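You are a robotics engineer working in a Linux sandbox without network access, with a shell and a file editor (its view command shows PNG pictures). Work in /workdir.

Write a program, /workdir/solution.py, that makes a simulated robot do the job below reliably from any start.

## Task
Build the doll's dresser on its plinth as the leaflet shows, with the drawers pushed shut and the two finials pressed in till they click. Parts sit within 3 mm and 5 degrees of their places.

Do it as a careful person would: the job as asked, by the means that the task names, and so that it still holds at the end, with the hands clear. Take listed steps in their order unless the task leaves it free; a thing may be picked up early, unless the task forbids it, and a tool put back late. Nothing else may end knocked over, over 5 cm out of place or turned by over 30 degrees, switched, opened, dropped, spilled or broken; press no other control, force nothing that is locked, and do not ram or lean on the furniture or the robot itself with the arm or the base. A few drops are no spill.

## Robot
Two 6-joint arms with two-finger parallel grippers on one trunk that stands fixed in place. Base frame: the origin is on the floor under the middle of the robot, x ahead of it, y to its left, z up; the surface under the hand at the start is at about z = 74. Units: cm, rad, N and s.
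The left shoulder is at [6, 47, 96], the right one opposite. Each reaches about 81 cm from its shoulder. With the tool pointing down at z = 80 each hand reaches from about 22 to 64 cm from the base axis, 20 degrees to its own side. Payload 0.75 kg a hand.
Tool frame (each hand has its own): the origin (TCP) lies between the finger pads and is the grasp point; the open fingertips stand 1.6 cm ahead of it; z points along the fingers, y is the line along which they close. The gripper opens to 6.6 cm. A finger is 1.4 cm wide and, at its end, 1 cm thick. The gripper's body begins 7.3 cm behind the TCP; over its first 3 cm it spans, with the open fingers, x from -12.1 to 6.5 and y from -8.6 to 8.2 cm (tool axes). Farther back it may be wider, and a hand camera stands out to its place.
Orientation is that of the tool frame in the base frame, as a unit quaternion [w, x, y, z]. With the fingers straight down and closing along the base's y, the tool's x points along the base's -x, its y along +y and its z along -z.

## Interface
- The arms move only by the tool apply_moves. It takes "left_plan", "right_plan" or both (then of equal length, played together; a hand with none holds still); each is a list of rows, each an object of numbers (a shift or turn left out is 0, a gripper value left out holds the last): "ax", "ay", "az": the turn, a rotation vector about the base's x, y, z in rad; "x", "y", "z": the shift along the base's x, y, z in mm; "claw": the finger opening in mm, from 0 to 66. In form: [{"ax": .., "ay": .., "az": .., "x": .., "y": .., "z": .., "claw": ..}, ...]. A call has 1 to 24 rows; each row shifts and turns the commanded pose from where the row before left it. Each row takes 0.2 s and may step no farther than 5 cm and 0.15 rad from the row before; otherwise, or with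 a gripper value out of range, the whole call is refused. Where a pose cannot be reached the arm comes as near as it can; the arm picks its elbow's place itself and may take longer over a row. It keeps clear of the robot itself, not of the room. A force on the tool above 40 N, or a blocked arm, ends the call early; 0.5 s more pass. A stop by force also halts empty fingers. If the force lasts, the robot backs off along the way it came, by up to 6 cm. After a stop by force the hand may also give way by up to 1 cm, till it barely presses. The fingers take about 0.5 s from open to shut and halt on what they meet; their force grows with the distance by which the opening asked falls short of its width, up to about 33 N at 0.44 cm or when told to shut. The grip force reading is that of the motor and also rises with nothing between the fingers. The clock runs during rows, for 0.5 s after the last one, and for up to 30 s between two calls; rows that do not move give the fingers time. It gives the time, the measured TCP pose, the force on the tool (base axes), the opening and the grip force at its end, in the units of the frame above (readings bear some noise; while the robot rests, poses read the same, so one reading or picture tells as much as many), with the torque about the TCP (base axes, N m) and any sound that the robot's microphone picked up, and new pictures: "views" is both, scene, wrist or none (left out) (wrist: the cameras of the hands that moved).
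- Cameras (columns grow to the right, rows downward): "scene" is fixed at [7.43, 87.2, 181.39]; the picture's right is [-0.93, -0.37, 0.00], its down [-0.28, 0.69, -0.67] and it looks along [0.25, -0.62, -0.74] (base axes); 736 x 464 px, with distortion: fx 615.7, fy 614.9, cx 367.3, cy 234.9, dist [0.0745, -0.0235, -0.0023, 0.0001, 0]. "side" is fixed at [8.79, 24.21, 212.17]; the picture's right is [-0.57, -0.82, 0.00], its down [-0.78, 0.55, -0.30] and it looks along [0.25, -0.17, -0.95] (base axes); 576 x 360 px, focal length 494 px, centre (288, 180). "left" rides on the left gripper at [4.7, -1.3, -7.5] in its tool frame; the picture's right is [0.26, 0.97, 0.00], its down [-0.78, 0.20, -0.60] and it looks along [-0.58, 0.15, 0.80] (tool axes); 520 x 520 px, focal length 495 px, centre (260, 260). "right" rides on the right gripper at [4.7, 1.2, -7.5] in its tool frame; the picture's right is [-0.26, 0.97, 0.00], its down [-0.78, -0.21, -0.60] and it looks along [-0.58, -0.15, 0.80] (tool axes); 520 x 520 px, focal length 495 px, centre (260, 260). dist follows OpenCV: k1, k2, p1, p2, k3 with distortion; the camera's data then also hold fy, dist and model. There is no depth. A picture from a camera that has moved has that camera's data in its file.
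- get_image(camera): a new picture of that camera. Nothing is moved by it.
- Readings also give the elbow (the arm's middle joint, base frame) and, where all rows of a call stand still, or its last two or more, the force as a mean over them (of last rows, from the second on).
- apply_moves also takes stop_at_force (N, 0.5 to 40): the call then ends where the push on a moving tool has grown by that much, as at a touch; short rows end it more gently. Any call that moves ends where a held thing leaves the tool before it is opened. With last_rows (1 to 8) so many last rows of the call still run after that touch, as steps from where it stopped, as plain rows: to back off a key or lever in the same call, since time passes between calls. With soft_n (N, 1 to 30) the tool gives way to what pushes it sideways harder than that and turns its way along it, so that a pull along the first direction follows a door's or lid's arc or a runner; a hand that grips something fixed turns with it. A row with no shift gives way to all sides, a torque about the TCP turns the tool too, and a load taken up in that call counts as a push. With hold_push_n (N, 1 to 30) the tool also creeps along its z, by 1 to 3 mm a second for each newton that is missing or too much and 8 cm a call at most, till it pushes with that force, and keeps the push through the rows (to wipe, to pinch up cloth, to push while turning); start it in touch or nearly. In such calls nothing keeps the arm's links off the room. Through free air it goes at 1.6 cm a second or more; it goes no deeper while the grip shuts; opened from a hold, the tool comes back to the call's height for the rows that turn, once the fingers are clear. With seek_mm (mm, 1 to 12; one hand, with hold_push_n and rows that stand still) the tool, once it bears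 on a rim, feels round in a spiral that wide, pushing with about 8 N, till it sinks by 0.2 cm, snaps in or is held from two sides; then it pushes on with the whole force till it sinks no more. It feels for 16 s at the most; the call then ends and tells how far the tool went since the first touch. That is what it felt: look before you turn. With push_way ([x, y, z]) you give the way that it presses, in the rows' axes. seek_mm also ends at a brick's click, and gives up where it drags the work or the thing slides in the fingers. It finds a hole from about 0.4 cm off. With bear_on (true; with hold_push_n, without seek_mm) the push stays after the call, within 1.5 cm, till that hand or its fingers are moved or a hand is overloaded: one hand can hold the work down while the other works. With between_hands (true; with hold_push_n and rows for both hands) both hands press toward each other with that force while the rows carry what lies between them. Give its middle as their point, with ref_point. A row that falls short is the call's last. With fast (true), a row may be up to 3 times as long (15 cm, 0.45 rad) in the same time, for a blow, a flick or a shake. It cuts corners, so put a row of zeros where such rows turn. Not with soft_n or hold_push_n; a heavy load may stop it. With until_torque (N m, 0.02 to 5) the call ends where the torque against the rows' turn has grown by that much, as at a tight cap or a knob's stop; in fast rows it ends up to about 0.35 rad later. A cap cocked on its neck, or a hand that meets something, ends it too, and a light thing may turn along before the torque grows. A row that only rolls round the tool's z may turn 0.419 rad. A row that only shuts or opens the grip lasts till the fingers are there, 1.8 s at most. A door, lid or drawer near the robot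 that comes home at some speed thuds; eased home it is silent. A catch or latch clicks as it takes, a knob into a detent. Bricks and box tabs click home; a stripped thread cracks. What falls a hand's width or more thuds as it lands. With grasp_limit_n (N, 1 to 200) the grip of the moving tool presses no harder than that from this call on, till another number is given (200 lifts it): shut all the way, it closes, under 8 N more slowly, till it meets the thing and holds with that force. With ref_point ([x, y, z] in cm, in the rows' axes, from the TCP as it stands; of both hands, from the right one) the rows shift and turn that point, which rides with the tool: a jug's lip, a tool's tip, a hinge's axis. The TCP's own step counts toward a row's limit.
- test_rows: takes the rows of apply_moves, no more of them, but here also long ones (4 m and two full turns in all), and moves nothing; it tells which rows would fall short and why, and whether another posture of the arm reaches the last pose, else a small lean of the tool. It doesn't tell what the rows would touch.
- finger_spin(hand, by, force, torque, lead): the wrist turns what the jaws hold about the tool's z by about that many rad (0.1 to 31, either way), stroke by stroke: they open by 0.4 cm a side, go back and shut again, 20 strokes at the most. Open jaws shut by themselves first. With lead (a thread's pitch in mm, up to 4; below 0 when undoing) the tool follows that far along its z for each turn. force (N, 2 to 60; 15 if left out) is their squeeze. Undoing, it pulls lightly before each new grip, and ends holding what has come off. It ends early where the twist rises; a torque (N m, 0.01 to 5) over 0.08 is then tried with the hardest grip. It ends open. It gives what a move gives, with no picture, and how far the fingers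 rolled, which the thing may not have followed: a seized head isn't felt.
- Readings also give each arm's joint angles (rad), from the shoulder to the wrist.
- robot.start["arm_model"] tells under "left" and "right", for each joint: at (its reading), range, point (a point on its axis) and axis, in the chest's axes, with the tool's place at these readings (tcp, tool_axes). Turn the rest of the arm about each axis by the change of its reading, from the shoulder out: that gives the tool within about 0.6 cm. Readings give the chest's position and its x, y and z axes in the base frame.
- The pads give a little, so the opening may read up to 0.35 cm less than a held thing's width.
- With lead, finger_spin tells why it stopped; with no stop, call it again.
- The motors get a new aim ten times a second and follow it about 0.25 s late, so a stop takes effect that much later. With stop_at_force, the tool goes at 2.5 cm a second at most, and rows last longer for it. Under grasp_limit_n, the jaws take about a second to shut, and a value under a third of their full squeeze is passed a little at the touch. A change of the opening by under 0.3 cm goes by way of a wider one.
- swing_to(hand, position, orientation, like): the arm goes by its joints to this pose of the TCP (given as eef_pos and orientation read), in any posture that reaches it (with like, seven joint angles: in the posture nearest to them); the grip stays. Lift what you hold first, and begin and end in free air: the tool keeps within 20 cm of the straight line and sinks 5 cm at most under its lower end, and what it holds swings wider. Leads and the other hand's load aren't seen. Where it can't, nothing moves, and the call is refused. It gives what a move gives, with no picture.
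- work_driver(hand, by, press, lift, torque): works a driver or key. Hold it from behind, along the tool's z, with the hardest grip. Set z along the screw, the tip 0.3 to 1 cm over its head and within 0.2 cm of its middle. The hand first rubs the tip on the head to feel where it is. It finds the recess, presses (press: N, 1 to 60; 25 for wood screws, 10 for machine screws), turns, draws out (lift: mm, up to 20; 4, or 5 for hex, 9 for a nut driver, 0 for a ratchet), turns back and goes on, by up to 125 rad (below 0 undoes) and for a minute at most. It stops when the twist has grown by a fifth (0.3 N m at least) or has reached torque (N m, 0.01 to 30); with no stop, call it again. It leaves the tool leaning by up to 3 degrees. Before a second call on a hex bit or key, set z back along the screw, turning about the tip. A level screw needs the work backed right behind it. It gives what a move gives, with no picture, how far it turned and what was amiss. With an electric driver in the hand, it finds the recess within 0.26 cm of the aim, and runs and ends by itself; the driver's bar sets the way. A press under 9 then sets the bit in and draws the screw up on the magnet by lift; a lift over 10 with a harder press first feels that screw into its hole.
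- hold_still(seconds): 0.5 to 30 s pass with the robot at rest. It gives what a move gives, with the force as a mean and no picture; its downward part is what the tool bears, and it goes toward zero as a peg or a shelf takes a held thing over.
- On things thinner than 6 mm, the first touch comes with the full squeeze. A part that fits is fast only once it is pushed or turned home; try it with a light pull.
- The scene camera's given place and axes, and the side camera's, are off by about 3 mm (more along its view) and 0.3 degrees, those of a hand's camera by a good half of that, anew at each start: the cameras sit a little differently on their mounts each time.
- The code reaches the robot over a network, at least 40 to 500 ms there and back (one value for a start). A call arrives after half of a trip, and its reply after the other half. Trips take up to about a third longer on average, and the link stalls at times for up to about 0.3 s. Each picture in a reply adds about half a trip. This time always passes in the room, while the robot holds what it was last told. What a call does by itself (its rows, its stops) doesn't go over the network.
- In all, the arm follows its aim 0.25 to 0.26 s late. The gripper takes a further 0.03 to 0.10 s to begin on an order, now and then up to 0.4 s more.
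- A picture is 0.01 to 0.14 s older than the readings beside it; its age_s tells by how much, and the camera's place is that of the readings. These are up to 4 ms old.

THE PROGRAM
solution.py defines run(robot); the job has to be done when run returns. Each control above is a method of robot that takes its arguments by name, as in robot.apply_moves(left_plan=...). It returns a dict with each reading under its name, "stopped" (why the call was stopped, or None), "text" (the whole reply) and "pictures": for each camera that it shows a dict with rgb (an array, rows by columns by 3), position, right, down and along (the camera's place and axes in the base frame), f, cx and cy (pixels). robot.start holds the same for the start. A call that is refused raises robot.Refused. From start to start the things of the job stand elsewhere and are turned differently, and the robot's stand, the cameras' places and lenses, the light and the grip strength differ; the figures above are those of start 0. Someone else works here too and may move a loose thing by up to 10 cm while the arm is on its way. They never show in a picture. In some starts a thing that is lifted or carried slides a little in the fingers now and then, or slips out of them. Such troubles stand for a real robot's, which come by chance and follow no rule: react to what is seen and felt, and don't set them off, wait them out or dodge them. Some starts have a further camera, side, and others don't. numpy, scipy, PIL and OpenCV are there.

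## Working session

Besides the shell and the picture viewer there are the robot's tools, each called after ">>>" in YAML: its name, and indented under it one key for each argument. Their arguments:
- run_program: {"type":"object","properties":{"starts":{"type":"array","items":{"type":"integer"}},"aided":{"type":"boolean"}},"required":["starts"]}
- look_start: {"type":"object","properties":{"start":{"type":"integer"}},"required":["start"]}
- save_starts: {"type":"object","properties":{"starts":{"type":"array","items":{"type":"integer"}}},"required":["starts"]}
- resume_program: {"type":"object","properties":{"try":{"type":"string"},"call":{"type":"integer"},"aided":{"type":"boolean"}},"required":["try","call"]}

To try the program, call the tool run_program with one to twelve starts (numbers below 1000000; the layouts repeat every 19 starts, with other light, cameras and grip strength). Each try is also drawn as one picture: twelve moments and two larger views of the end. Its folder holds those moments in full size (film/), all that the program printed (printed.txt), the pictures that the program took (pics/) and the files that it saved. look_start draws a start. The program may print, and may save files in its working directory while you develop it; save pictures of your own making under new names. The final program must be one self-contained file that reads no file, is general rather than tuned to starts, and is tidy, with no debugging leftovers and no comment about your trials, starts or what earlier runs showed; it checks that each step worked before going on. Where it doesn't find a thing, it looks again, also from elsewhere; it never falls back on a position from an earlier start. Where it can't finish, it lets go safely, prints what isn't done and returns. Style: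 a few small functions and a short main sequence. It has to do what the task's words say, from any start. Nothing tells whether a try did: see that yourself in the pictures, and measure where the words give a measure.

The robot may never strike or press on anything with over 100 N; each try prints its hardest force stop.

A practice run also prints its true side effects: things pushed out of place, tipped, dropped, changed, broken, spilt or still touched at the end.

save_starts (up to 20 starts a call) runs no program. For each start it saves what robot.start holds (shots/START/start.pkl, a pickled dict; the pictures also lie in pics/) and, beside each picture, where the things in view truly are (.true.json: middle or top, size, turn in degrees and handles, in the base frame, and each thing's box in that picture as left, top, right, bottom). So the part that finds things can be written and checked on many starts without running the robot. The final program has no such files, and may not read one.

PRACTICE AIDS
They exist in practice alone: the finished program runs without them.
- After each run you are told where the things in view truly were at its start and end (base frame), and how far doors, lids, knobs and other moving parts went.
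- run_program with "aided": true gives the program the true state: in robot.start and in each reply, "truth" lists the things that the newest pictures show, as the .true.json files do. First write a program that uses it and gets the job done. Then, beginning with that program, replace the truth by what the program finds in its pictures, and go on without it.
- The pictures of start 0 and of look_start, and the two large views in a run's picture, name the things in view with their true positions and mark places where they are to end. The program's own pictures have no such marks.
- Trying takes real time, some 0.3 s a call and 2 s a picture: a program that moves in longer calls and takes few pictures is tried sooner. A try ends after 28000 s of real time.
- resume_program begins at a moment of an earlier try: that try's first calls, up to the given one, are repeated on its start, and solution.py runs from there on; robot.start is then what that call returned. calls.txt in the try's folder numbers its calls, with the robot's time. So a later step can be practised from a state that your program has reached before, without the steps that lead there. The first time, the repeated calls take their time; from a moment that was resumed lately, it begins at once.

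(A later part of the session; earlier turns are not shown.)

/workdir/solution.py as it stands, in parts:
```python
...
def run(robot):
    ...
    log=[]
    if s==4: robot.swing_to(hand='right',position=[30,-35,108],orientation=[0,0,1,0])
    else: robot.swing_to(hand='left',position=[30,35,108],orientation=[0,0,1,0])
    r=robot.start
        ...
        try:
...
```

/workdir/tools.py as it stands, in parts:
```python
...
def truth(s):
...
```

View /workdir/tmp/a.png

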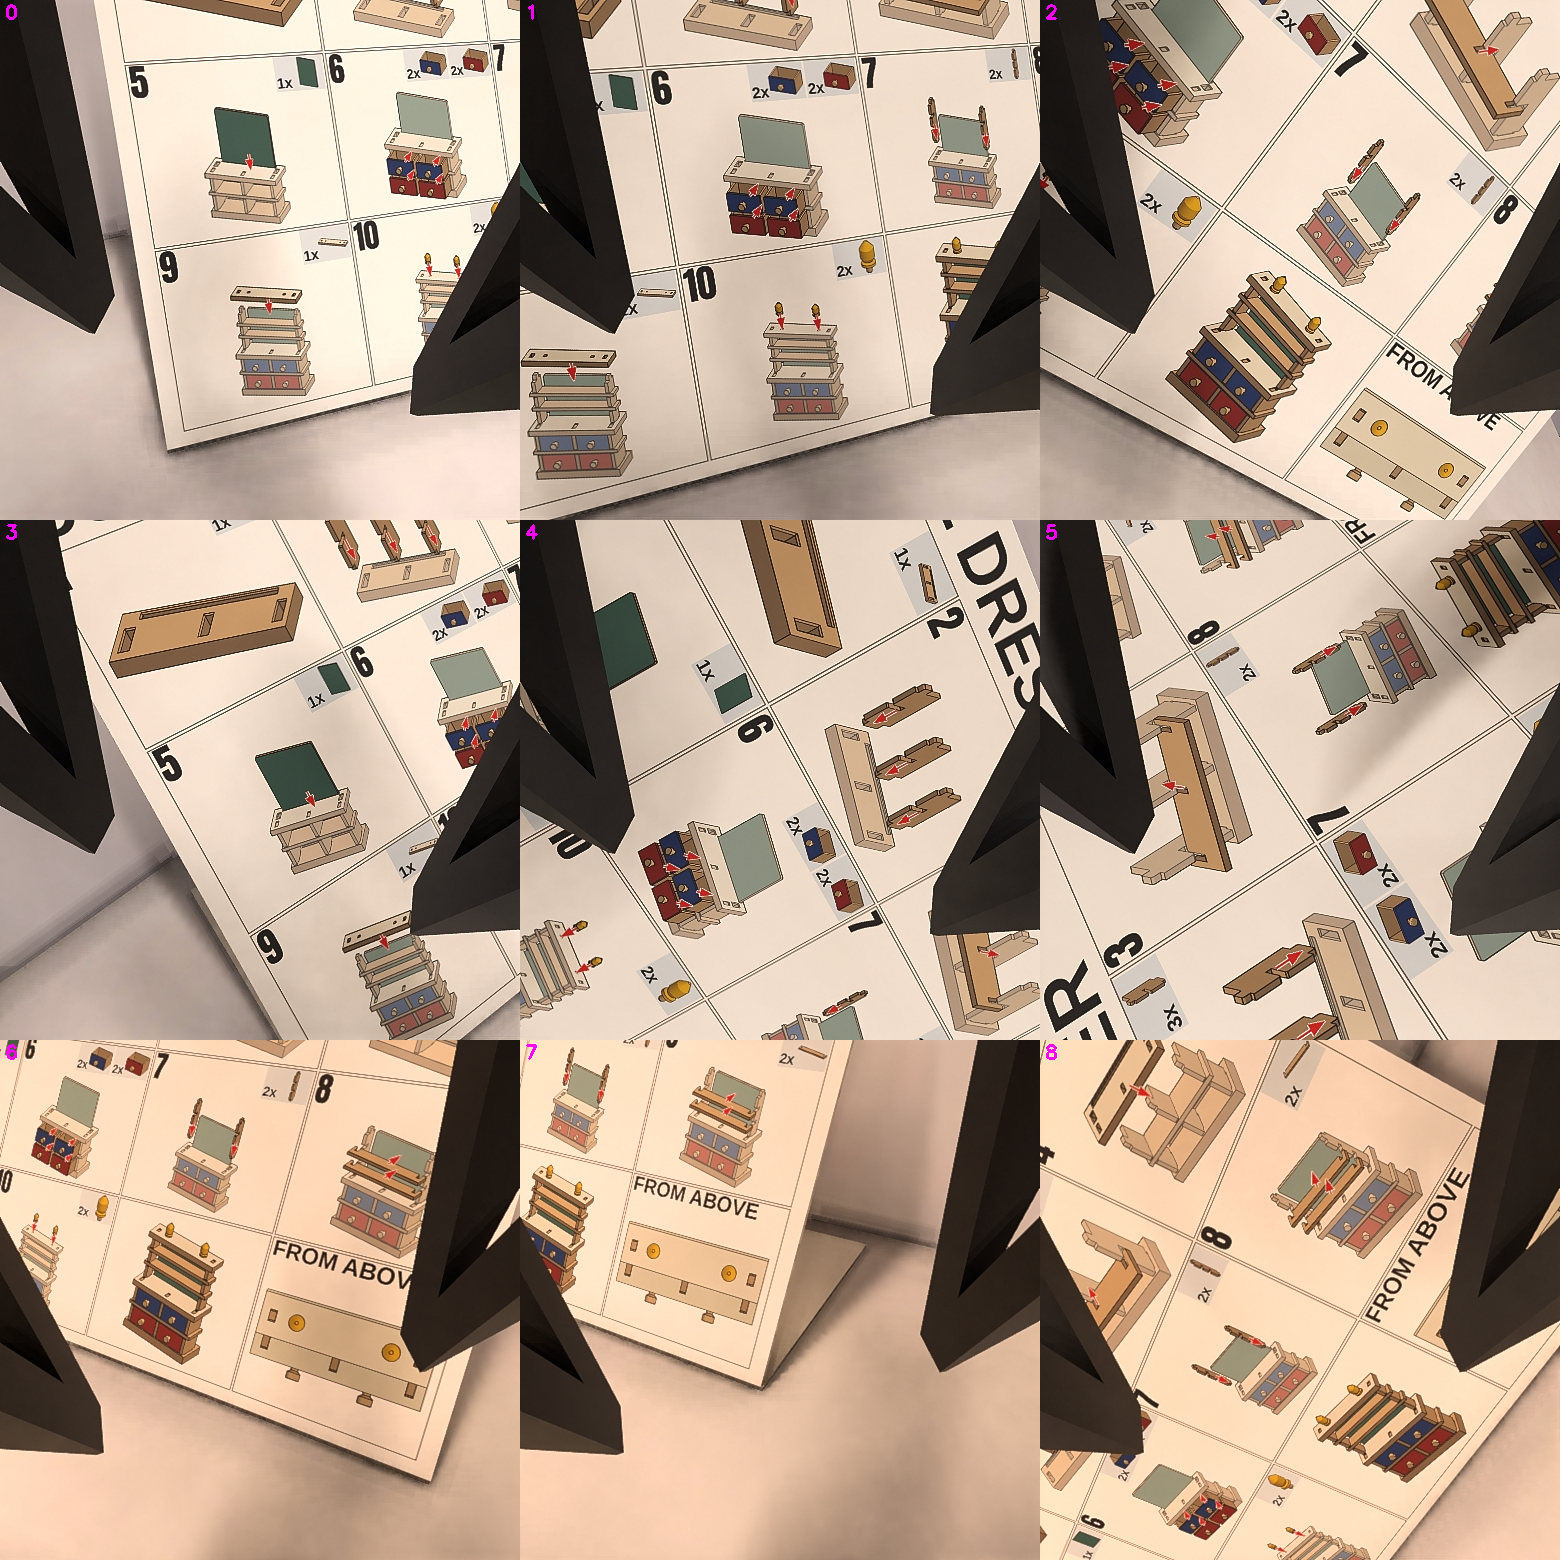

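View /workdir/tmp/b.png

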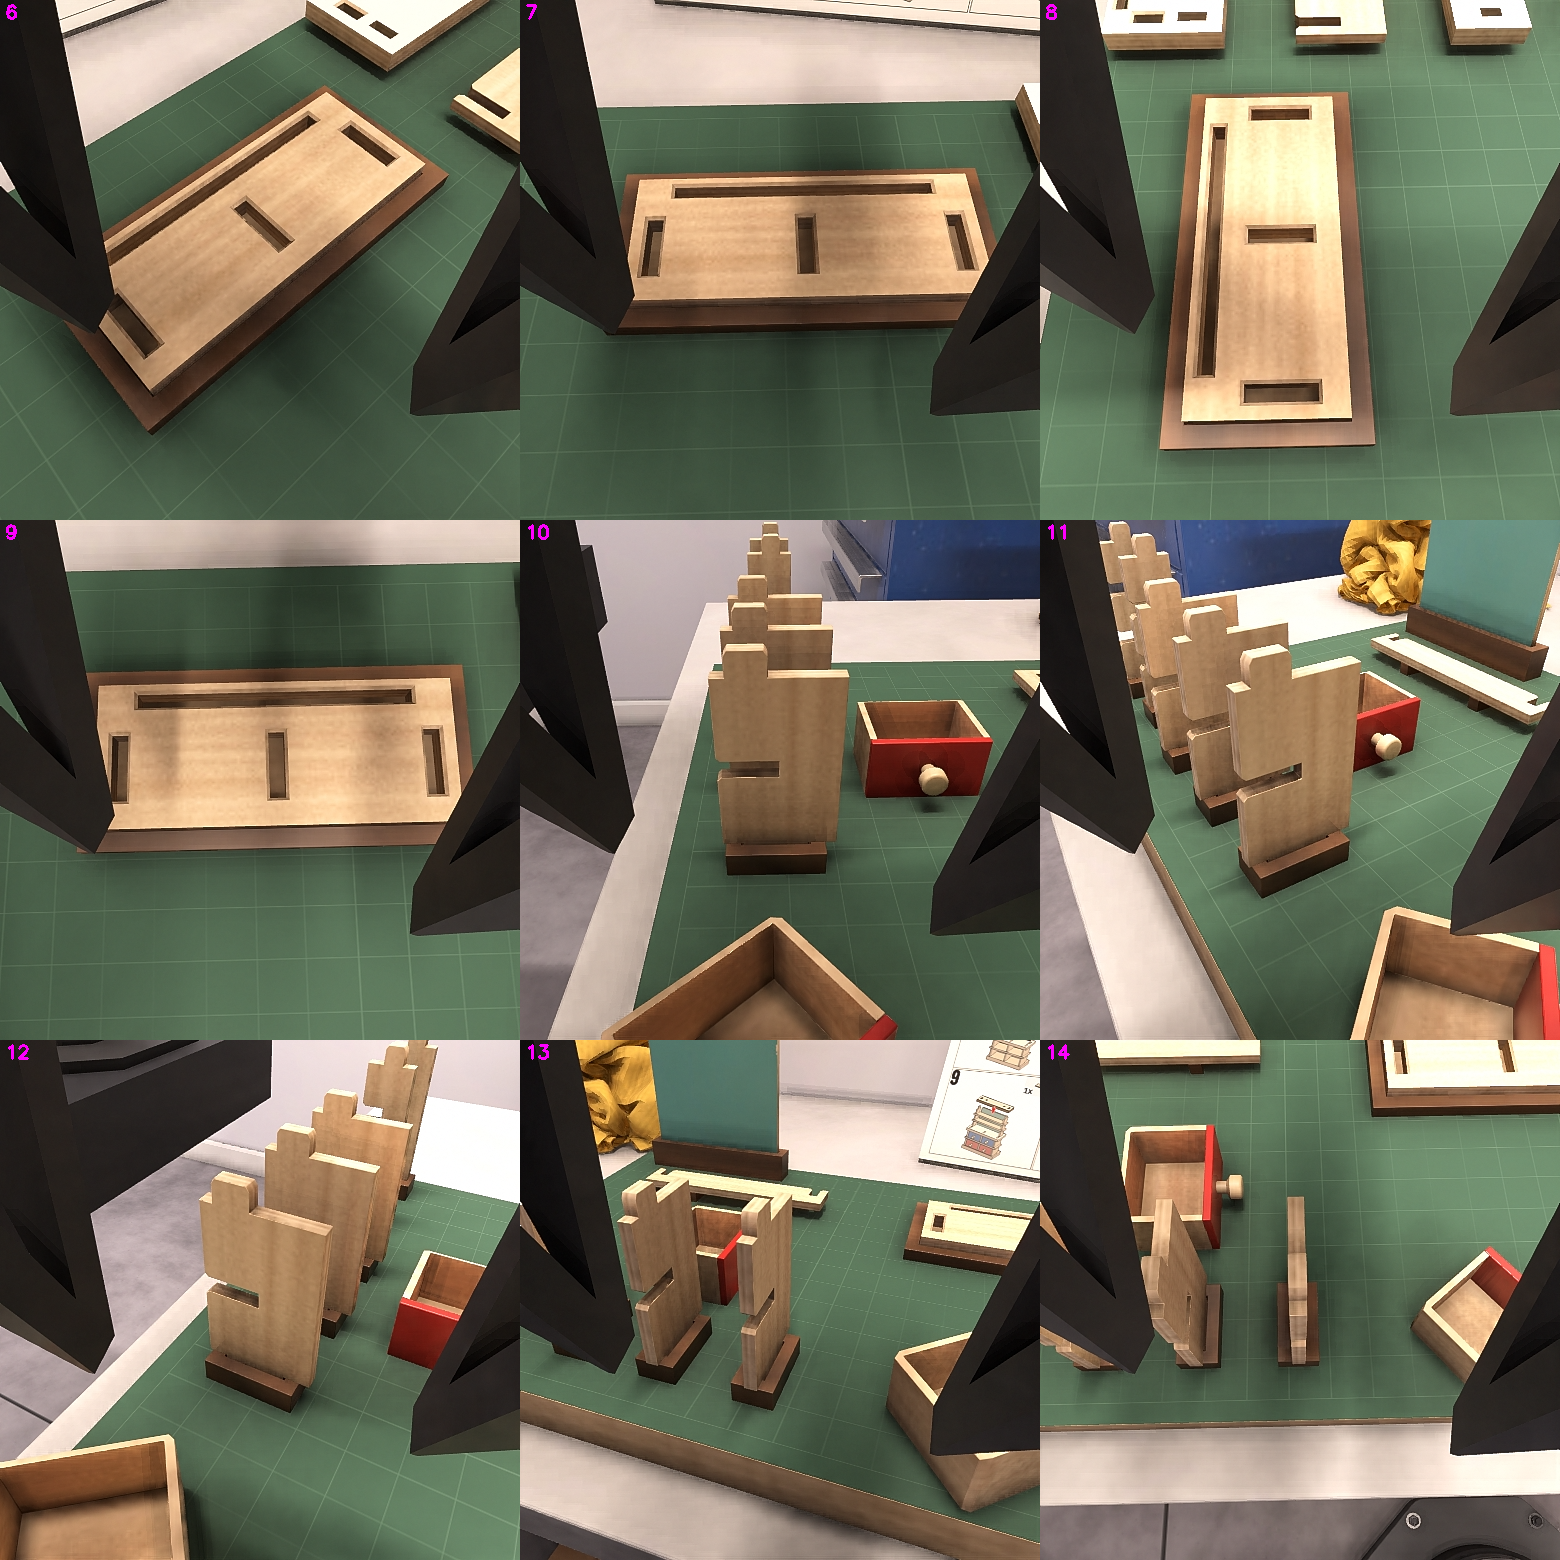

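View /workdir/tmp/c.png

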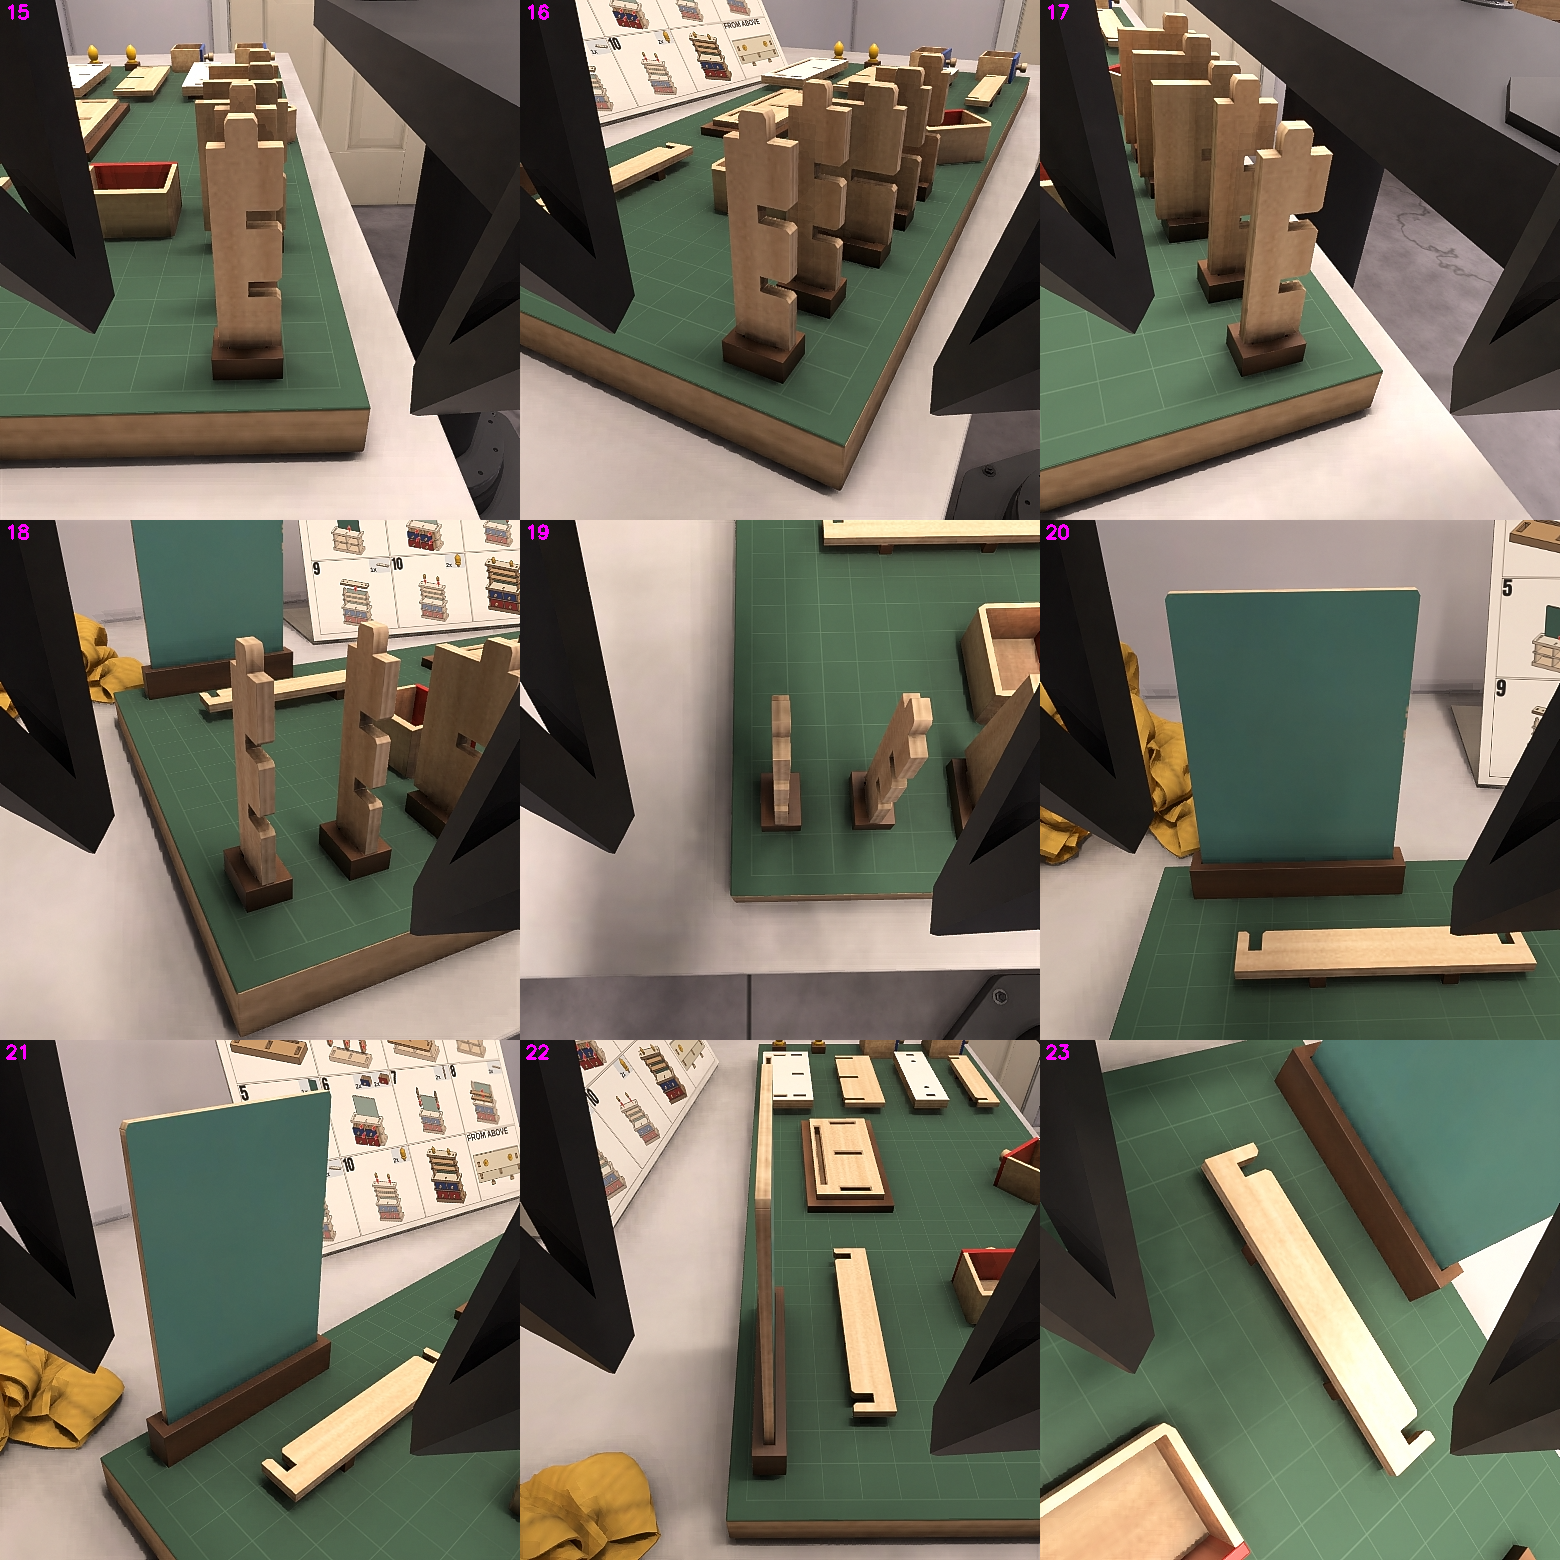

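View /workdir/tmp/d.png

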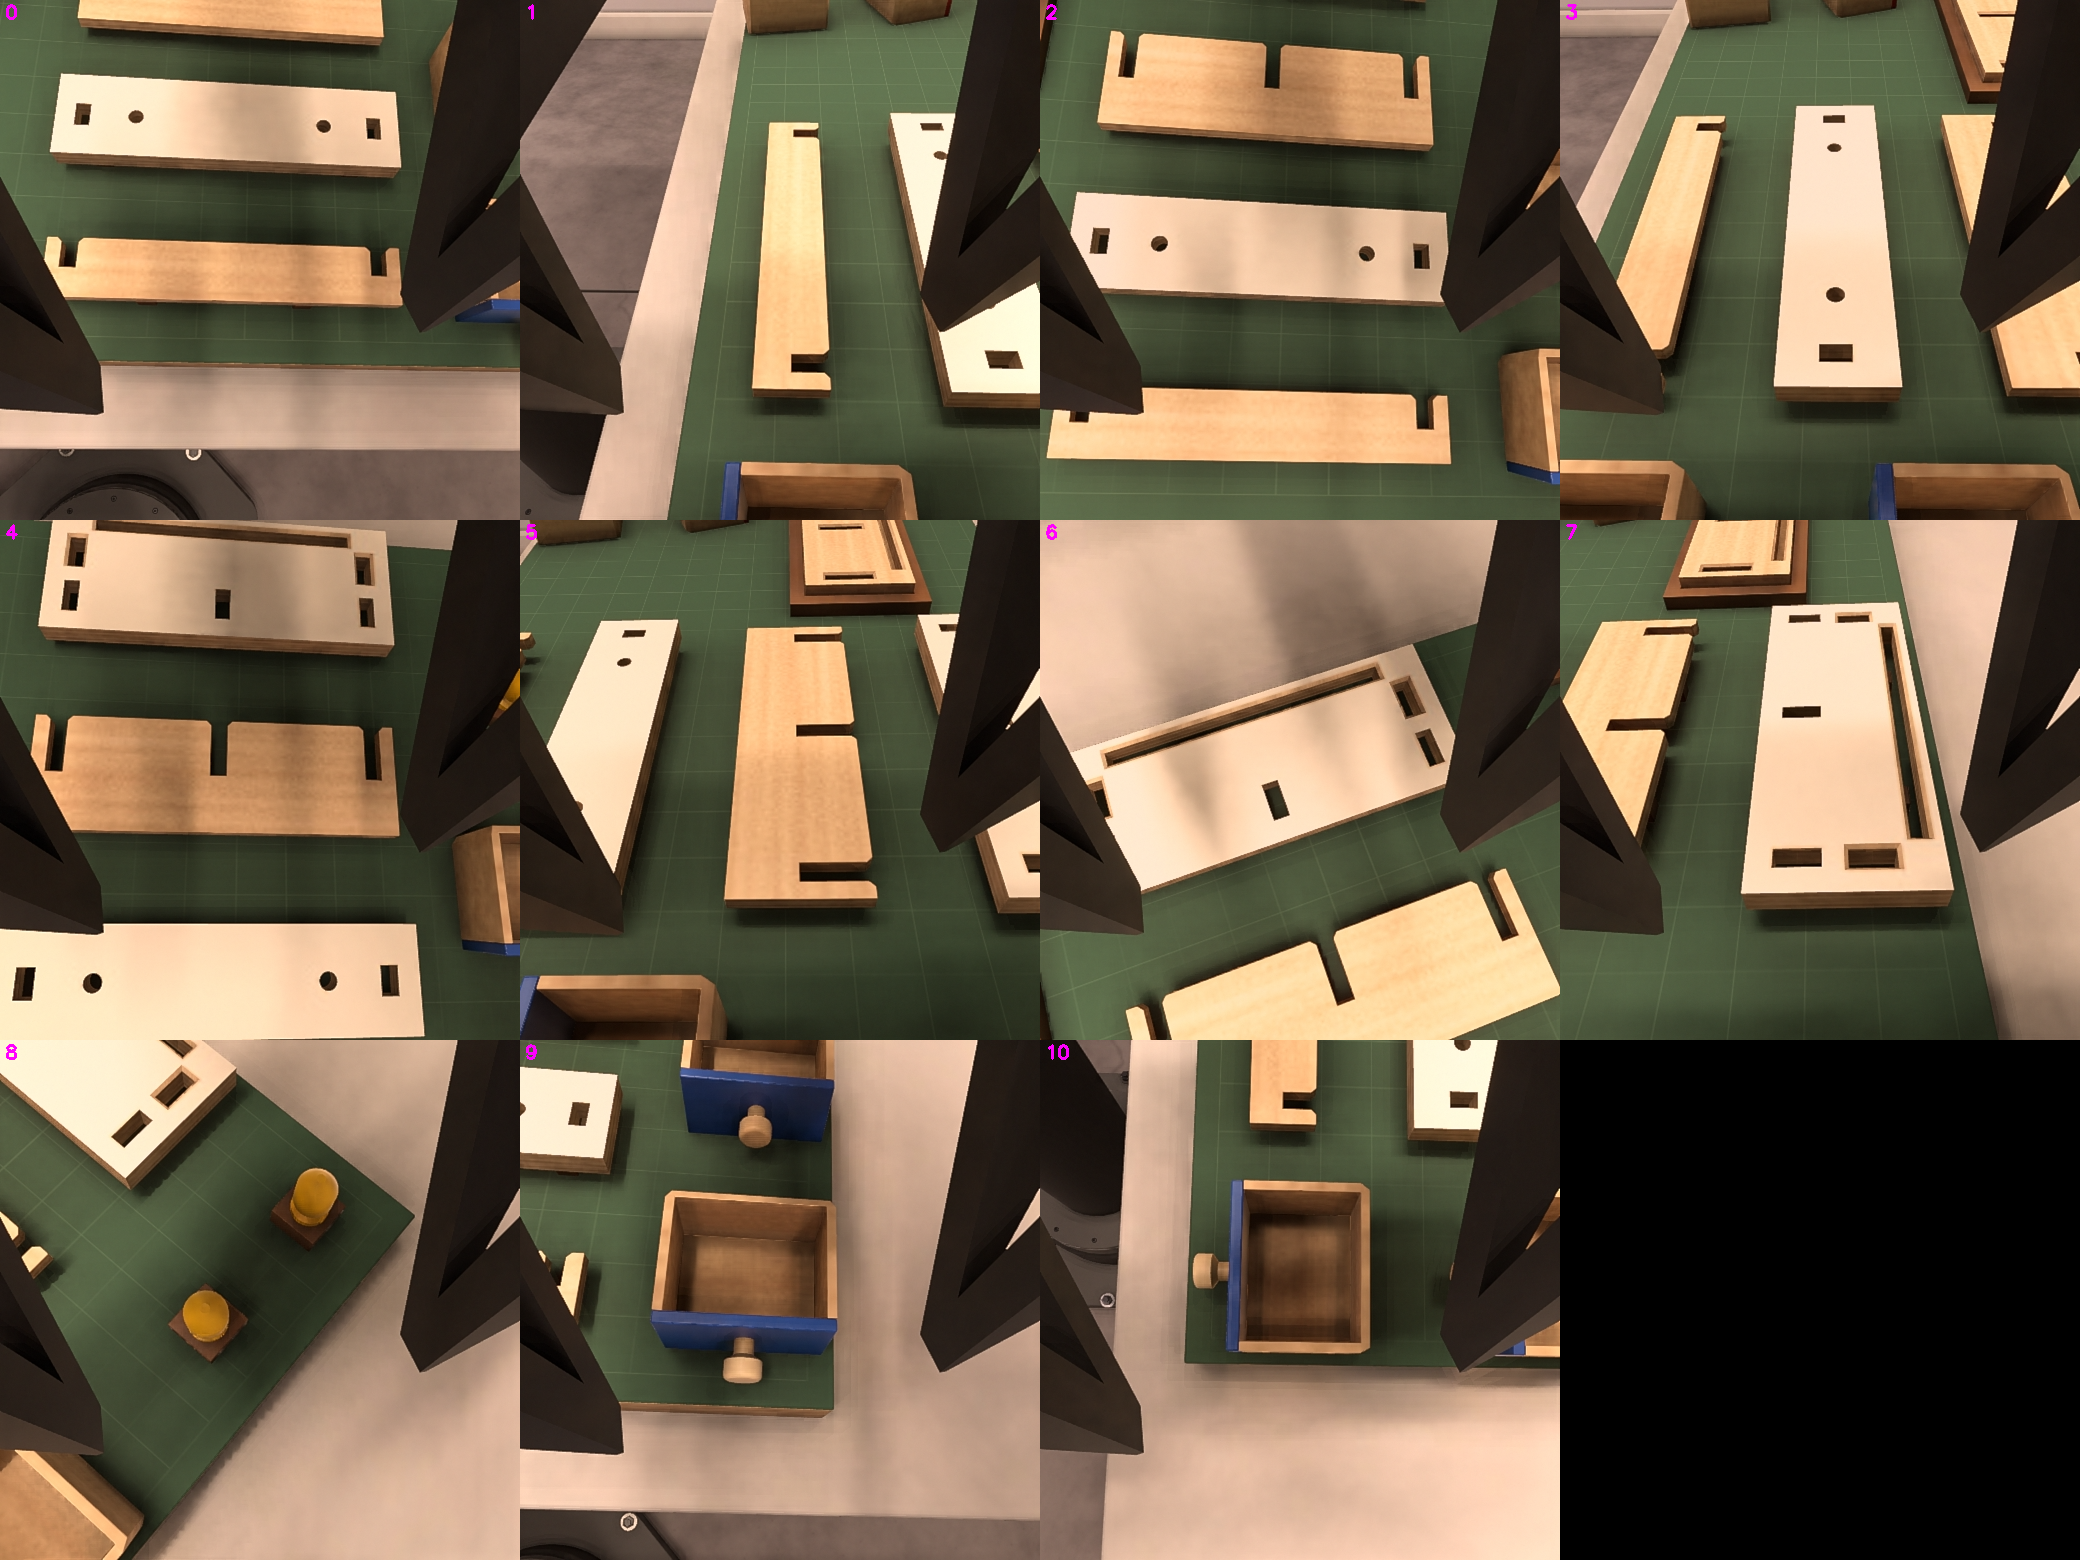

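```bash
cd /workdir
mkdir -p src; cat > src/a_math.py <<'E'
"""Builds the doll's dresser. Units: cm, rad, N. Poses are 4 x 4 matrices in the kit's frame:
origin on the mat under the plinth, x towards the dresser's back, y to the left, z up."""
import itertools

import cv2
import numpy as np
from scipy.spatial import ConvexHull
from scipy.spatial.transform import Rotation

inv, norm = np.linalg.inv, np.linalg.norm
X, Y, Z = np.eye(3)


# ---------------------------------------------------------------- poses

def pose(at=(0, 0, 0), axes=np.eye(3)):
    T = np.eye(4)
    T[:3, :3], T[:3, 3] = axes, at
    return T


def shift(x=0, y=0, z=0):
    return pose((x, y, z))


def turn(axis, degrees):
    return pose(axes=Rotation.from_rotvec(np.radians(degrees) * np.asarray(axis, float)).as_matrix())


def moved(T, step):
    """T shifted by step[:3] and turned about its own origin by the rotation vector step[3:]."""
    return pose(T[:3, 3] + step[:3], Rotation.from_rotvec(step[3:]).as_matrix() @ T[:3, :3])


def step_to(A, B):
    """The step for which moved(A, step) is B."""
    return np.r_[B[:3, 3] - A[:3, 3], Rotation.from_matrix(B[:3, :3] @ A[:3, :3].T).as_rotvec()]


def place(T, points):
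    return np.asarray(points) @ T[:3, :3].T + T[:3, 3]


def unit(v):
    return v / np.maximum(norm(v, axis=-1, keepdims=True), 1e-9)
E
cat > dims.py <<'E'
D=dict(mx0=-20.6,mx1=9.6,my0=-33.6,my1=33.6,mh=2.0,
 tx=3.7,ty=8.1,th=0.9, ph=0.6,pz=0.7,
 sy=6.2, slot_w=0.35, cham=0.12, foot_x=-0.65, foot_l=1.25, gr_x=2.2, gr_w=0.3, gr_l=5.55,
 s_t0=-1.8,s_t1=-0.5,s_top=3.5,s_bot=-3.5,s_f0=-1.5,s_f1=0.9,s_n0=-0.35,s_n1=0.35,s_nx=-0.1,
 r_t=0.55,r_top=4.0,r_bot=-4.0,r_f=0.6,r_n0=-1.9,r_n1=1.3,r_nw=0.35,r_nx=0.0,
 ds_nx=-0.1,ds_nw=0.35,ps_nx=-0.1,
 w_x=-1.5,w_l=0.7,w_rx=0.55,w_rl=0.65,w_w=0.35,w_gx=2.2,
 c_x=-0.3,c_l=0.6,c_hx=-0.3,c_hy=3.8,c_hr=0.32,
 hx=1.7,hy=0.75,hh=1.1,h_x=-16.6,rhx=1.1,bhx=0.75,bhy=6.0,bhh=1.6,
 ris_y=3.0,ris_w=0.3,ris_in=0.3,fh=0.8,fx2=4.5,
 d_f0=-1.4,d_f1=-1.0,d_w=2.6,d_h=1.35,d_t=0.35,d_kz=0.0,d_kr=0.55,d_kx=-2.25,d_sr=0.3,d_ch=0.2,
 s_x=-16.3,r_x=-16.6,lay_y=-18.2)
E
cat > model0.py <<'E'
exec(open('/workdir/src/a_math.py').read())
WOOD,WHITE,DARK,MAT,TEAL,RED,BLUE,GOLD,BLACK,TABLE=map(np.array,((240,205,155),(250,245,230),(115,75,52),(72,112,80),(75,140,135),(200,45,45),(45,70,170),(235,180,30),(40,38,40),(220,210,205)))
def rect(x,y,a,b): return [(x-a,y-b),(x+a,y-b),(x+a,y+b),(x-a,y+b)]
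def circle(x,y,r,n=12): return [(x+r*np.cos(a),y+r*np.sin(a)) for a in np.arange(n)*2*np.pi/n]
def cut(pts):
    out=[]
    for i,p in enumerate(pts):
        c=p[2] if len(p)>2 else 0; a,b,q=np.array(pts[i-1][:2],float),np.array(pts[(i+1)%len(pts)][:2],float),np.array(p[:2],float)
        out+=[q+c*unit(a-q),q+c*unit(b-q)] if c else [q]
    return out
def lift(r,z): return np.c_[np.array(r,float),np.full(len(r),z)]
def band(A,B,col): return [([np.array([A[i-1],A[i],B[i],B[i-1]])],col) for i in range(len(A))]
def plate(outline,lo,hi,col,holes=(),top=None):
    o=cut(outline); F=band(lift(o,lo),lift(o,hi),col); up=[lift(o,hi)]; dn=[lift(o,lo)[::-1]]
    for h,c in holes:
        h=np.array(h,float)[::-1]; m=h+c*np.sign(h-h.mean(0))
        F+=band(lift(h,lo),lift(h,hi-c),col*.55)
        if c: F+=band(lift(h,hi-c),lift(m,hi),col*.8)
        up.append(lift(m,hi)); dn.append(lift(h,lo)[::-1])
    return F+[(up,col if top is None else top),(dn,col)]
def put(T,F): return [([place(T,r) for r in R],c) for R,c in F]
def block(x,y,a,b,lo,hi,col,**k): return plate(rect(x,y,a,b),lo,hi,col,**k)
def lathe(prof,col,n=12):
    R=[lift(circle(0,0,r,n),z) for z,r in prof]
    return sum((band(a,b,col) for a,b in zip(R,R[1:])),[])+[([R[0][::-1]],col),([R[-1]],col)]
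UP=turn(X,90)
def shapes(D):
    globals().update(D); S={}
    def notch(z,w,x0,x1): return [(x0,z+w,.15),(x1,z+w),(x1,z-w),(x0,z-w,.15)]
    S['side']=put(UP,plate([(-2.25,s_bot),(s_f0,s_bot),(s_f0,-4.4,.2),(s_f1,-4.4,.2),(s_f1,s_bot),(2.25,s_bot),(2.25,s_top),(s_t1,s_top),(s_t1,4.4,.2),(s_t0,4.4,.2),(s_t0,s_top),(-2.25,s_top)]+notch((s_n0+s_n1)/2,(s_n1-s_n0)/2,-2.25,s_nx),-.3,.3,WOOD))
    S['rack']=put(UP,plate([(-1.2,r_bot),(-r_f,r_bot),(-r_f,-4.9,.2),(r_f,-4.9,.2),(r_f,r_bot),(1.2,r_bot),(1.2,r_top),(r_t,r_top),(r_t,4.9,.2),(-r_t,4.9,.2),(-r_t,r_top),(-1.2,r_top)]+notch(r_n1,r_nw,-1.2,r_nx)+notch(r_n0,r_nw,-1.2,r_nx),-.3,.3,WOOD))
    def shelf(a,ys,nx): return plate([(-a,-7.1),(a,-7.1)]+sum((notch(y,ds_nw,a,nx)[::-1] for y in ys),[])+[(a,7.1),(-a,7.1)],-.3,.3,WOOD)
    S['shelf']=shelf(2.25,(-sy,0,sy),ds_nx); S['plate']=shelf(1.2,(-sy,sy),ps_nx)
    S['top']=block(0,0,2.9,7.3,-.5,.5,WOOD,top=WHITE,holes=[(rect(w_x,y,w_l,w_w),0) for y in(-sy,0,sy)]+[(rect(w_rx,y,w_rl,w_w),cham) for y in(-sy,sy)]+[(rect(w_gx,0,gr_w,gr_l),cham)])
    S['cornice']=block(0,0,1.85,7.3,-.5,.5,WOOD,top=WHITE,holes=[(rect(c_x,y,c_l,w_w),0) for y in(-sy,sy)]+[(circle(c_hx,y,c_hr),0) for y in(-c_hy,c_hy)])
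    S['plinth']=block(0,0,D.get('px',2.9),D.get('py',7.3),-ph,ph,WOOD,holes=[(rect(foot_x,y,foot_l,slot_w),cham) for y in(-sy,0,sy)]+[(rect(gr_x,0,gr_w,gr_l),cham)])
    S['panel']=put(turn(Y,90),plate([(*p,.2) for p in rect(0,0,8.5,5.5)],-.25,.25,WOOD*.9))
    S['panel'][-1]=(S['panel'][-1][0],TEAL); S['panel'][-2]=(S['panel'][-2][0],TEAL)
    for n,c in(('red',RED),('blue',BLUE)):
        S[n]=block((d_f0+d_f1)/2,0,(d_f1-d_f0)/2,2.75,-1.55,1.55,c)+plate([(d_f1,-d_w),(2.9,-d_w,d_ch),(2.9,d_w,d_ch),(d_f1,d_w)],-1.55,d_h,WOOD,holes=[(rect((d_f1+2.9-d_t)/2+.01,0,(2.9-d_t-d_f1)/2-.01,d_w-d_t),0)])+block(1,0,1.8,2.4,-1.5,-1.25,WOOD*.7)+put(shift(z=d_kz)@turn(Y,90),lathe([(-2.9,d_kr),(d_kx,d_kr),(d_kx+.1,d_sr),(d_f0,d_sr)],WOOD))
    S['finial']=lathe([(-1.6,.28),(-.7,.28),(-.7,.7),(-.4,.7),(-.3,.45),(0.,.7),(.9,.7),(1.3,.45),(1.6,.1)],GOLD)
    K=block((mx0+mx1)/2,(my0+my1)/2,(mx1-mx0)/2,(my1-my0)/2,-mh,0,WOOD*.7,top=MAT)+block(0,0,tx,ty,0,th,DARK)
    for y in(12.5,17.2,21.9): K+=block(h_x,y,hx,hy,0,hh,DARK)
    for y in(27,31.5): K+=block(h_x,y,rhx,hy,0,hh,DARK)
    K+=block(6.8,25.5,bhx,bhy,0,bhh,DARK)
    for x,y,a in((-17.5,-18.2,1.2),(.9,21.5,1.2),(-11,-18.2,1.85),(-3.5,-18.2,2.25),(5.2,-18.2,2.9)):
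        for s in(-1,1): K+=block(x,y+s*ris_y,a-ris_in,ris_w,0,.8,DARK)
    for x in(.5,fx2): K+=block(x,-30.8,fh,fh,0,hh,DARK)
    S['kit']=K
    return S
def layout(D):
    return [('kit',np.eye(4)),('plinth',shift(0,0,D['pz']))]+[('side',shift(D['s_x'],y,4.6)) for y in(12.5,17.2,21.9)]+[('rack',shift(D['r_x'],y,5.1)) for y in(27,31.5)]+[('plate',shift(-17.5,D['lay_y'],1.1)),('plate',shift(.9,21.5,1.1)),('cornice',shift(-11,D['lay_y'],1.3)),('shelf',shift(-3.5,D['lay_y'],1.1)),('top',shift(5.2,D['lay_y'],1.3)),('panel',shift(6.8,25.5,8.5)),('finial',shift(.5,-30.8,1.8)),('finial',shift(D['fx2'],-30.8,1.8))]
E
cat > vis0.py <<'E'
from model0 import *
class Mesh:
    def __init__(s,F):
        s.rings=[R for R,c in F]; s.col=np.array([c for R,c in F],float)
        s.n=unit(np.array([np.cross(R[0],np.roll(R[0],-1,0)).sum(0) for R in s.rings])); s.p=np.array([R[0][0] for R in s.rings])
        s.a=np.vstack([r for R in s.rings for r in R]); s.b=np.vstack([np.roll(r,-1,0) for R in s.rings for r in R])
        s.face=np.concatenate([np.full(len(r),i) for i,R in enumerate(s.rings) for r in R])
def proj(pic,P): return P[...,:2]/P[...,2:]*pic['f']+[pic['cx']-.5,pic['cy']-.5]
def clip(r):
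    if r[:,2].min()>1: return r
    o=[]
    for a,b in zip(r,np.roll(r,-1,0)):
        if a[2]>1: o.append(a)
        if (a[2]>1)!=(b[2]>1): o.append(a+(b-a)*(1-a[2])/(b[2]-a[2]))
    return np.array(o).reshape(-1,3)
def render(pic,C,things):
    H,W=pic['rgb'].shape[:2]; near=np.zeros((H,W),np.float32); ids=np.zeros((H,W),np.int32); cols=[TABLE[None]*1.]; base=[]; k=1
    u=((np.arange(W)-pic['cx']+.5)/pic['f']).astype(np.float32); v=((np.arange(H)-pic['cy']+.5)/pic['f']).astype(np.float32)[:,None]
    for m,T in things:
        M=inv(C)@T; n=m.n@M[:3,:3].T; d=(n*place(M,m.p)).sum(1); base.append(k)
        up=(m.n@T[:3,:3].T)[:,2]; cols.append(m.col*(.72+.28*up)[:,None])
        for i in np.flatnonzero(d<-1e-6):
            R=[proj(pic,r) for r in (clip(place(M,r)) for r in m.rings[i]) if len(r)>2]
            if not R: continue
            x0,y0=np.maximum(R[0].min(0),0).astype(int); x1,y1=np.minimum(R[0].max(0)+2,(W,H)).astype(int)
            if x1<=x0 or y1<=y0: continue
            mask=cv2.fillPoly(np.zeros((y1-y0,x1-x0),np.uint8),[np.round((r-(x0,y0))*16).astype(np.int32) for r in R],1,shift=4)
            a,b,c=(n[i]/d[i]).astype(np.float32); w=a*u[x0:x1]+(b*v[y0:y1]+c); hit=(mask>0)&(w>near[y0:y1,x0:x1])
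            near[y0:y1,x0:x1][hit]=w[hit]; ids[y0:y1,x0:x1][hit]=k+i
        k+=len(m.n)
    return near,ids,np.vstack(cols),base
def samples(pic,C,things,gap=5):
    near,ids,cols,base=render(pic,C,things); H,W=ids.shape; out=[]
    for j,(m,T) in enumerate(things):
        M=inv(C)@T; A,B=place(M,m.a),place(M,m.b); L=np.linalg.norm(B-A,axis=1)
        n=np.clip(L*pic['f']/np.maximum((A[:,2]+B[:,2])/2,8)/gap,1,150).astype(int); e=np.repeat(np.arange(len(n)),n)
        t=(np.arange(len(e))-np.repeat(np.cumsum(n)-n,n)+.5)/n[e]; P=A[e]+t[:,None]*(B-A)[e]
        ok=P[:,2]>2; e,t,P=e[ok],t[ok],P[ok]; U=proj(pic,P); ok=(U>5).all(1)&(U<(W-6,H-6)).all(1); e,t,P,U=e[ok],t[ok],P[ok],U[ok]
        d=unit(proj(pic,P+.01*unit(B-A)[e])-U); N=np.c_[-d[:,1],d[:,0]]
        at=lambda im,s:im[np.round(U[:,1]+s*N[:,1]).astype(int),np.round(U[:,0]+s*N[:,0]).astype(int)]
        f=m.face[e]+base[j]
        ok=(at(ids,-1.5)==f)&(at(ids,-2.5)==f)&(at(ids,1.5)!=f)&(at(ids,1.5)==at(ids,2.7))&(1/np.maximum(at(near,1.5),1e-4)>P[:,2]-.25)
        c=cols[at(ids,1.5)]-cols[f]
        out.append(dict(j=np.full(ok.sum(),j),e=e[ok],t=t[ok],p=(m.a[e]+t[:,None]*(m.b-m.a)[e])[ok],U=U[ok],N=N[ok],c=c[ok]))
    return {k:np.concatenate([o[k] for o in out]) for k in out[0]},cols[ids]
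def prep(pic,s): return cv2.GaussianBlur(pic['rgb'].astype(np.float32),(0,0),s)
def profile(img,U,N,c,R):
    s=np.arange(-R-1,R+1.01,.5); G=(U[:,None]+s[None,:,None]*N[:,None]).astype(np.float32)
    I=cv2.remap(img,G[...,0],G[...,1],cv2.INTER_LINEAR,borderMode=cv2.BORDER_REPLICATE)
    g=I[:,2:]-I[:,:-2]; r=(g*unit(c)[:,None]).sum(2); mag=np.linalg.norm(g,axis=2)
    r=np.where(np.linalg.norm(c,axis=1)[:,None]>25,np.maximum(r,0)**2/np.maximum(mag,1e-3),.4*mag)
    return s[1:-1],r
def match(img,U,N,c,R):
    s,r=profile(img,U,N,c,R)
    pk=(r[:,1:-1]>=r[:,:-2])&(r[:,1:-1]>r[:,2:]); sc=pk*np.sqrt(r[:,1:-1])*np.exp(-.5*(s[1:-1]/(.7*R))**2)
    i=sc.argmax(1)+1; k=np.arange(len(i)); a,b,d=r[k,i-1],r[k,i],r[k,i+1]
    off=s[i]+.25*(a-d)/np.minimum(a-2*b+d,-1e-6)
    return off,np.where(sc.max(1)>0,np.clip((b-3)/20,0,1),0)
def jac(pic,C,Pw,N,about):
    P=place(inv(C),Pw); g=np.c_[N,-(N*P[:,:2]).sum(1)/P[:,2]]*pic['f']/P[:,2:]@C[:3,:3].T
    return np.c_[g,np.cross(Pw-about,g)]
def fingermask(pic):
    g=cv2.GaussianBlur(pic['rgb'],(0,0),1.5).astype(int); m=((g.max(2)<75)&(np.ptp(g,axis=2)<16)).astype(np.uint8)
    m=cv2.morphologyEx(m,cv2.MORPH_OPEN,np.ones((13,13),np.uint8)); return cv2.dilate(m,np.ones((13,13),np.uint8))
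def coarse(pic,C,things,span=70):
    S,img=samples(pic,C,things); fm=fingermask(pic)==0
    def feat(a): a=np.log(cv2.resize(a.astype(np.float32),None,fx=.25,fy=.25,interpolation=cv2.INTER_AREA)+20); return cv2.GaussianBlur(a,(0,0),.8)-cv2.GaussianBlur(a,(0,0),4)
    A=feat(pic['rgb'])*cv2.resize(fm.astype(np.float32),None,fx=.25,fy=.25,interpolation=cv2.INTER_AREA)[...,None]; B=feat(img); k=span//4; best=(-1e9,)
    A=cv2.copyMakeBorder(A,k,k,k,k,cv2.BORDER_CONSTANT)
    for roll in(-6,-4,-2,0,2,4,6):
        r=cv2.matchTemplate(A,cv2.warpAffine(B,cv2.getRotationMatrix2D((65,65),roll,1),B.shape[1::-1]),cv2.TM_CCORR); _,v,_,l=cv2.minMaxLoc(r)
        best=max(best,(v,roll,l))
    _,roll,l=best; dx,dy=(np.array(l)-k)*4/pic['f']
    return C@turn(Y,-np.degrees(dx))@turn(X,np.degrees(dy))@turn(Z,roll)
def collect(pic,C,things,R):
    S,_=samples(pic,C,things); fm=fingermask(pic); ok=fm[S['U'][:,1].astype(int),S['U'][:,0].astype(int)]==0
    S={k:v[ok] for k,v in S.items()}; off,w=match(prep(pic,max(.7,R/10)),S['U'],S['N'],S['c'],R)
    S['Q']=S['U']+off[:,None]*S['N']; S['w']=w; S['off']=off; Ts=np.array([T for m,T in things]); S['Pw']=np.einsum('nij,nj->ni',Ts[S['j'],:3,:3],S['p'])+Ts[S['j'],:3,3]
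    return S
def fitcam(pic,C,things,Rs=(16,12,8,5,3,3)):
    for R in Rs:
        S=collect(pic,C,things,R)
        for it in range(5):
            r=((S['Q']-proj(pic,place(inv(C),S['Pw'])))*S['N']).sum(1); J=-jac(pic,C,S['Pw'],S['N'],C[:3,3])
            w=S['w']/(1+(r/(R/5))**2); C=moved(C,np.linalg.solve(J.T@(J*w[:,None])+np.diag([10,10,10,1e3,1e3,1e3]),J.T@(w*r)))
    return C,S
def overlay(pic,S,k=2):
    im=cv2.resize(pic['rgb'],None,fx=k,fy=k,interpolation=cv2.INTER_CUBIC)
    for u,o,w in zip(S['U'],S['off'],S['w']):
        cv2.circle(im,tuple(np.round(((u+.5)*k-.5)*8).astype(int)),8,(0,255,255) if abs(o)<.8 and w>.1 else (255,0,255),-1,cv2.LINE_AA,3)
    return im
def campose(pic,origin):
    U,_,V=np.linalg.svd(np.array([pic['right'],pic['down'],pic['along']]).T); return pose(np.array(pic['position'])-origin,U@V)
E
cat > survey1.py <<'E'
from vis0 import *; from tools import *; from dims import D
import time
np.set_printoptions(precision=2,suppress=True,linewidth=150)
M={k:Mesh(F) for k,F in shapes(D).items()}
out=[]
for s,o in((4,(49,17.5,76.5)),(14,(49,2.5,76.5))):
    lay=layout(D)+[(t['name'].split()[0],pose(np.array(t['centre'])-o+[0,0,.05])@turn(Z,t['yaw']+90)) for t in truth(s) if 'doll' in t['name']]
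    th=[(M[n],T) for n,T in lay]
    for l in pickle.load(open(f'runs/004_start{s}/log.pkl','rb')):
        if l[0]=='leaf': continue
        pic=l[4]['pictures'][l[1]]; C0=campose(pic,np.array(o)); t=time.time()
        C,S=fitcam(pic,coarse(pic,C0,th),th); d=step_to(C0,C)
        print(len(out),l[0],d[:3],np.degrees(d[3:]),len(S['w']),round(np.mean(abs(S['off'])<1),2),round(time.time()-t,2))
        out.append(dict(pic=pic,C=C,C0=C0,extra=lay[-4:],S=S,h=l[1],r=l[4],o=o))
pickle.dump(out,open('tmp/views.pkl','wb'))
sheet('a',[overlay(out[i]['pic'],out[i]['S'])[::-1,::-1] for i in(1,4,9,25)],2)
E
python3 survey1.py
```

```text
0 plinth [-0.28 -0.03 -0.13] [-1.29 -1.25 -1.57] 1266 0.73 1.27
1 plinth [-0.28 -0.04  0.08] [-1.12 -1.02 -1.6 ] 1008 0.64 1.02
2 plinth [-0.24 -0.08 -0.02] [-1.11 -0.98 -1.68] 1268 0.72 1.03
3 plinth [-1.55  0.57 -0.68] [-3.23 -5.1  -1.22] 773 0.58 0.88
4 side [-0.07 -0.45  0.16] [-0.8  -1.01 -0.93] 1111 0.55 0.96
5 side [-0.03 -0.32  0.05] [-0.66 -0.4  -1.36] 1887 0.55 1.02
6 side [-0.3  -0.7   0.67] [-1.33 -1.71 -1.88] 1154 0.57 0.91
7 side [ 0.02 -0.26 -0.07] [-0.59 -0.3  -1.81] 1566 0.52 1.06
8 side [-0.21 -0.32 -0.06] [-0.23 -1.4  -0.98] 1389 0.56 0.96
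9 rack [-0.83  0.06  0.05] [-0.91 -2.67  0.17] 1282 0.38 1.0
10 rack [-0.06 -0.3  -0.06] [ 1.56 -0.78 -1.05] 2016 0.57 1.15
11 rack [-0.18  0.63 -0.8 ] [-3.45 -1.07 -1.39] 907 0.48 1.03
12 rack [ 0.09 -0.04 -0.06] [ 1.08 -0.43 -1.09] 1471 0.51 0.97
13 rack [-0.18  0.26 -0.85] [-0.77 -2.37 -2.24] 920 0.54 0.75
14 back [-0.53  0.27 -0.73] [-0.5  -3.07 -2.28] 556 0.75 0.76
15 back [-1.27 -0.12 -0.16] [ 1.59 -3.09  0.13] 879 0.53 0.84
16 back [-0.26  0.37  0.62] [ 0.9  -1.53 -1.08] 1648 0.65 0.98
17 plate [-0.69 -0.02 -0.09] [ 1.25 -2.39 -0.61] 882 0.68 0.95
18 flat [-0.31  0.02 -0.42] [-3.73 -2.66  0.87] 1133 0.68 1.05
19 flat [-0.1  -0.21  0.01] [-2.5  -1.72  1.25] 993 0.58 0.93
20 flat [-0.21  0.26 -0.1 ] [-4.35 -2.02  0.59] 1298 0.68 1.0
21 flat [-0.02 -0.13  0.31] [-2.97 -0.99  1.08] 1637 0.54 0.84
22 flat [0.04 0.51 0.01] [-4.7  -0.98 -0.1 ] 1235 0.64 0.88
23 flat [0.12 0.25 0.57] [-4.02 -0.19  0.92] 1523 0.63 0.79
24 flat [-0.09  0.61 -0.33] [-4.75 -0.47 -0.77] 1223 0.7 0.94
25 flat [-0.03  0.31  0.17] [-3.49 -0.27  0.09] 1763 0.67 0.93
26 finial [-0.2   0.69  0.32] [-4.75 -2.07 -0.57] 977 0.63 0.91
27 drawer [ 0.49 -1.05 -1.15] [ 0.28 -1.46  2.82] 1100 0.42 0.78
28 drawer [ 0.05 -0.2  -0.63] [ 0.06 -4.8   1.27] 902 0.47 0.77
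```

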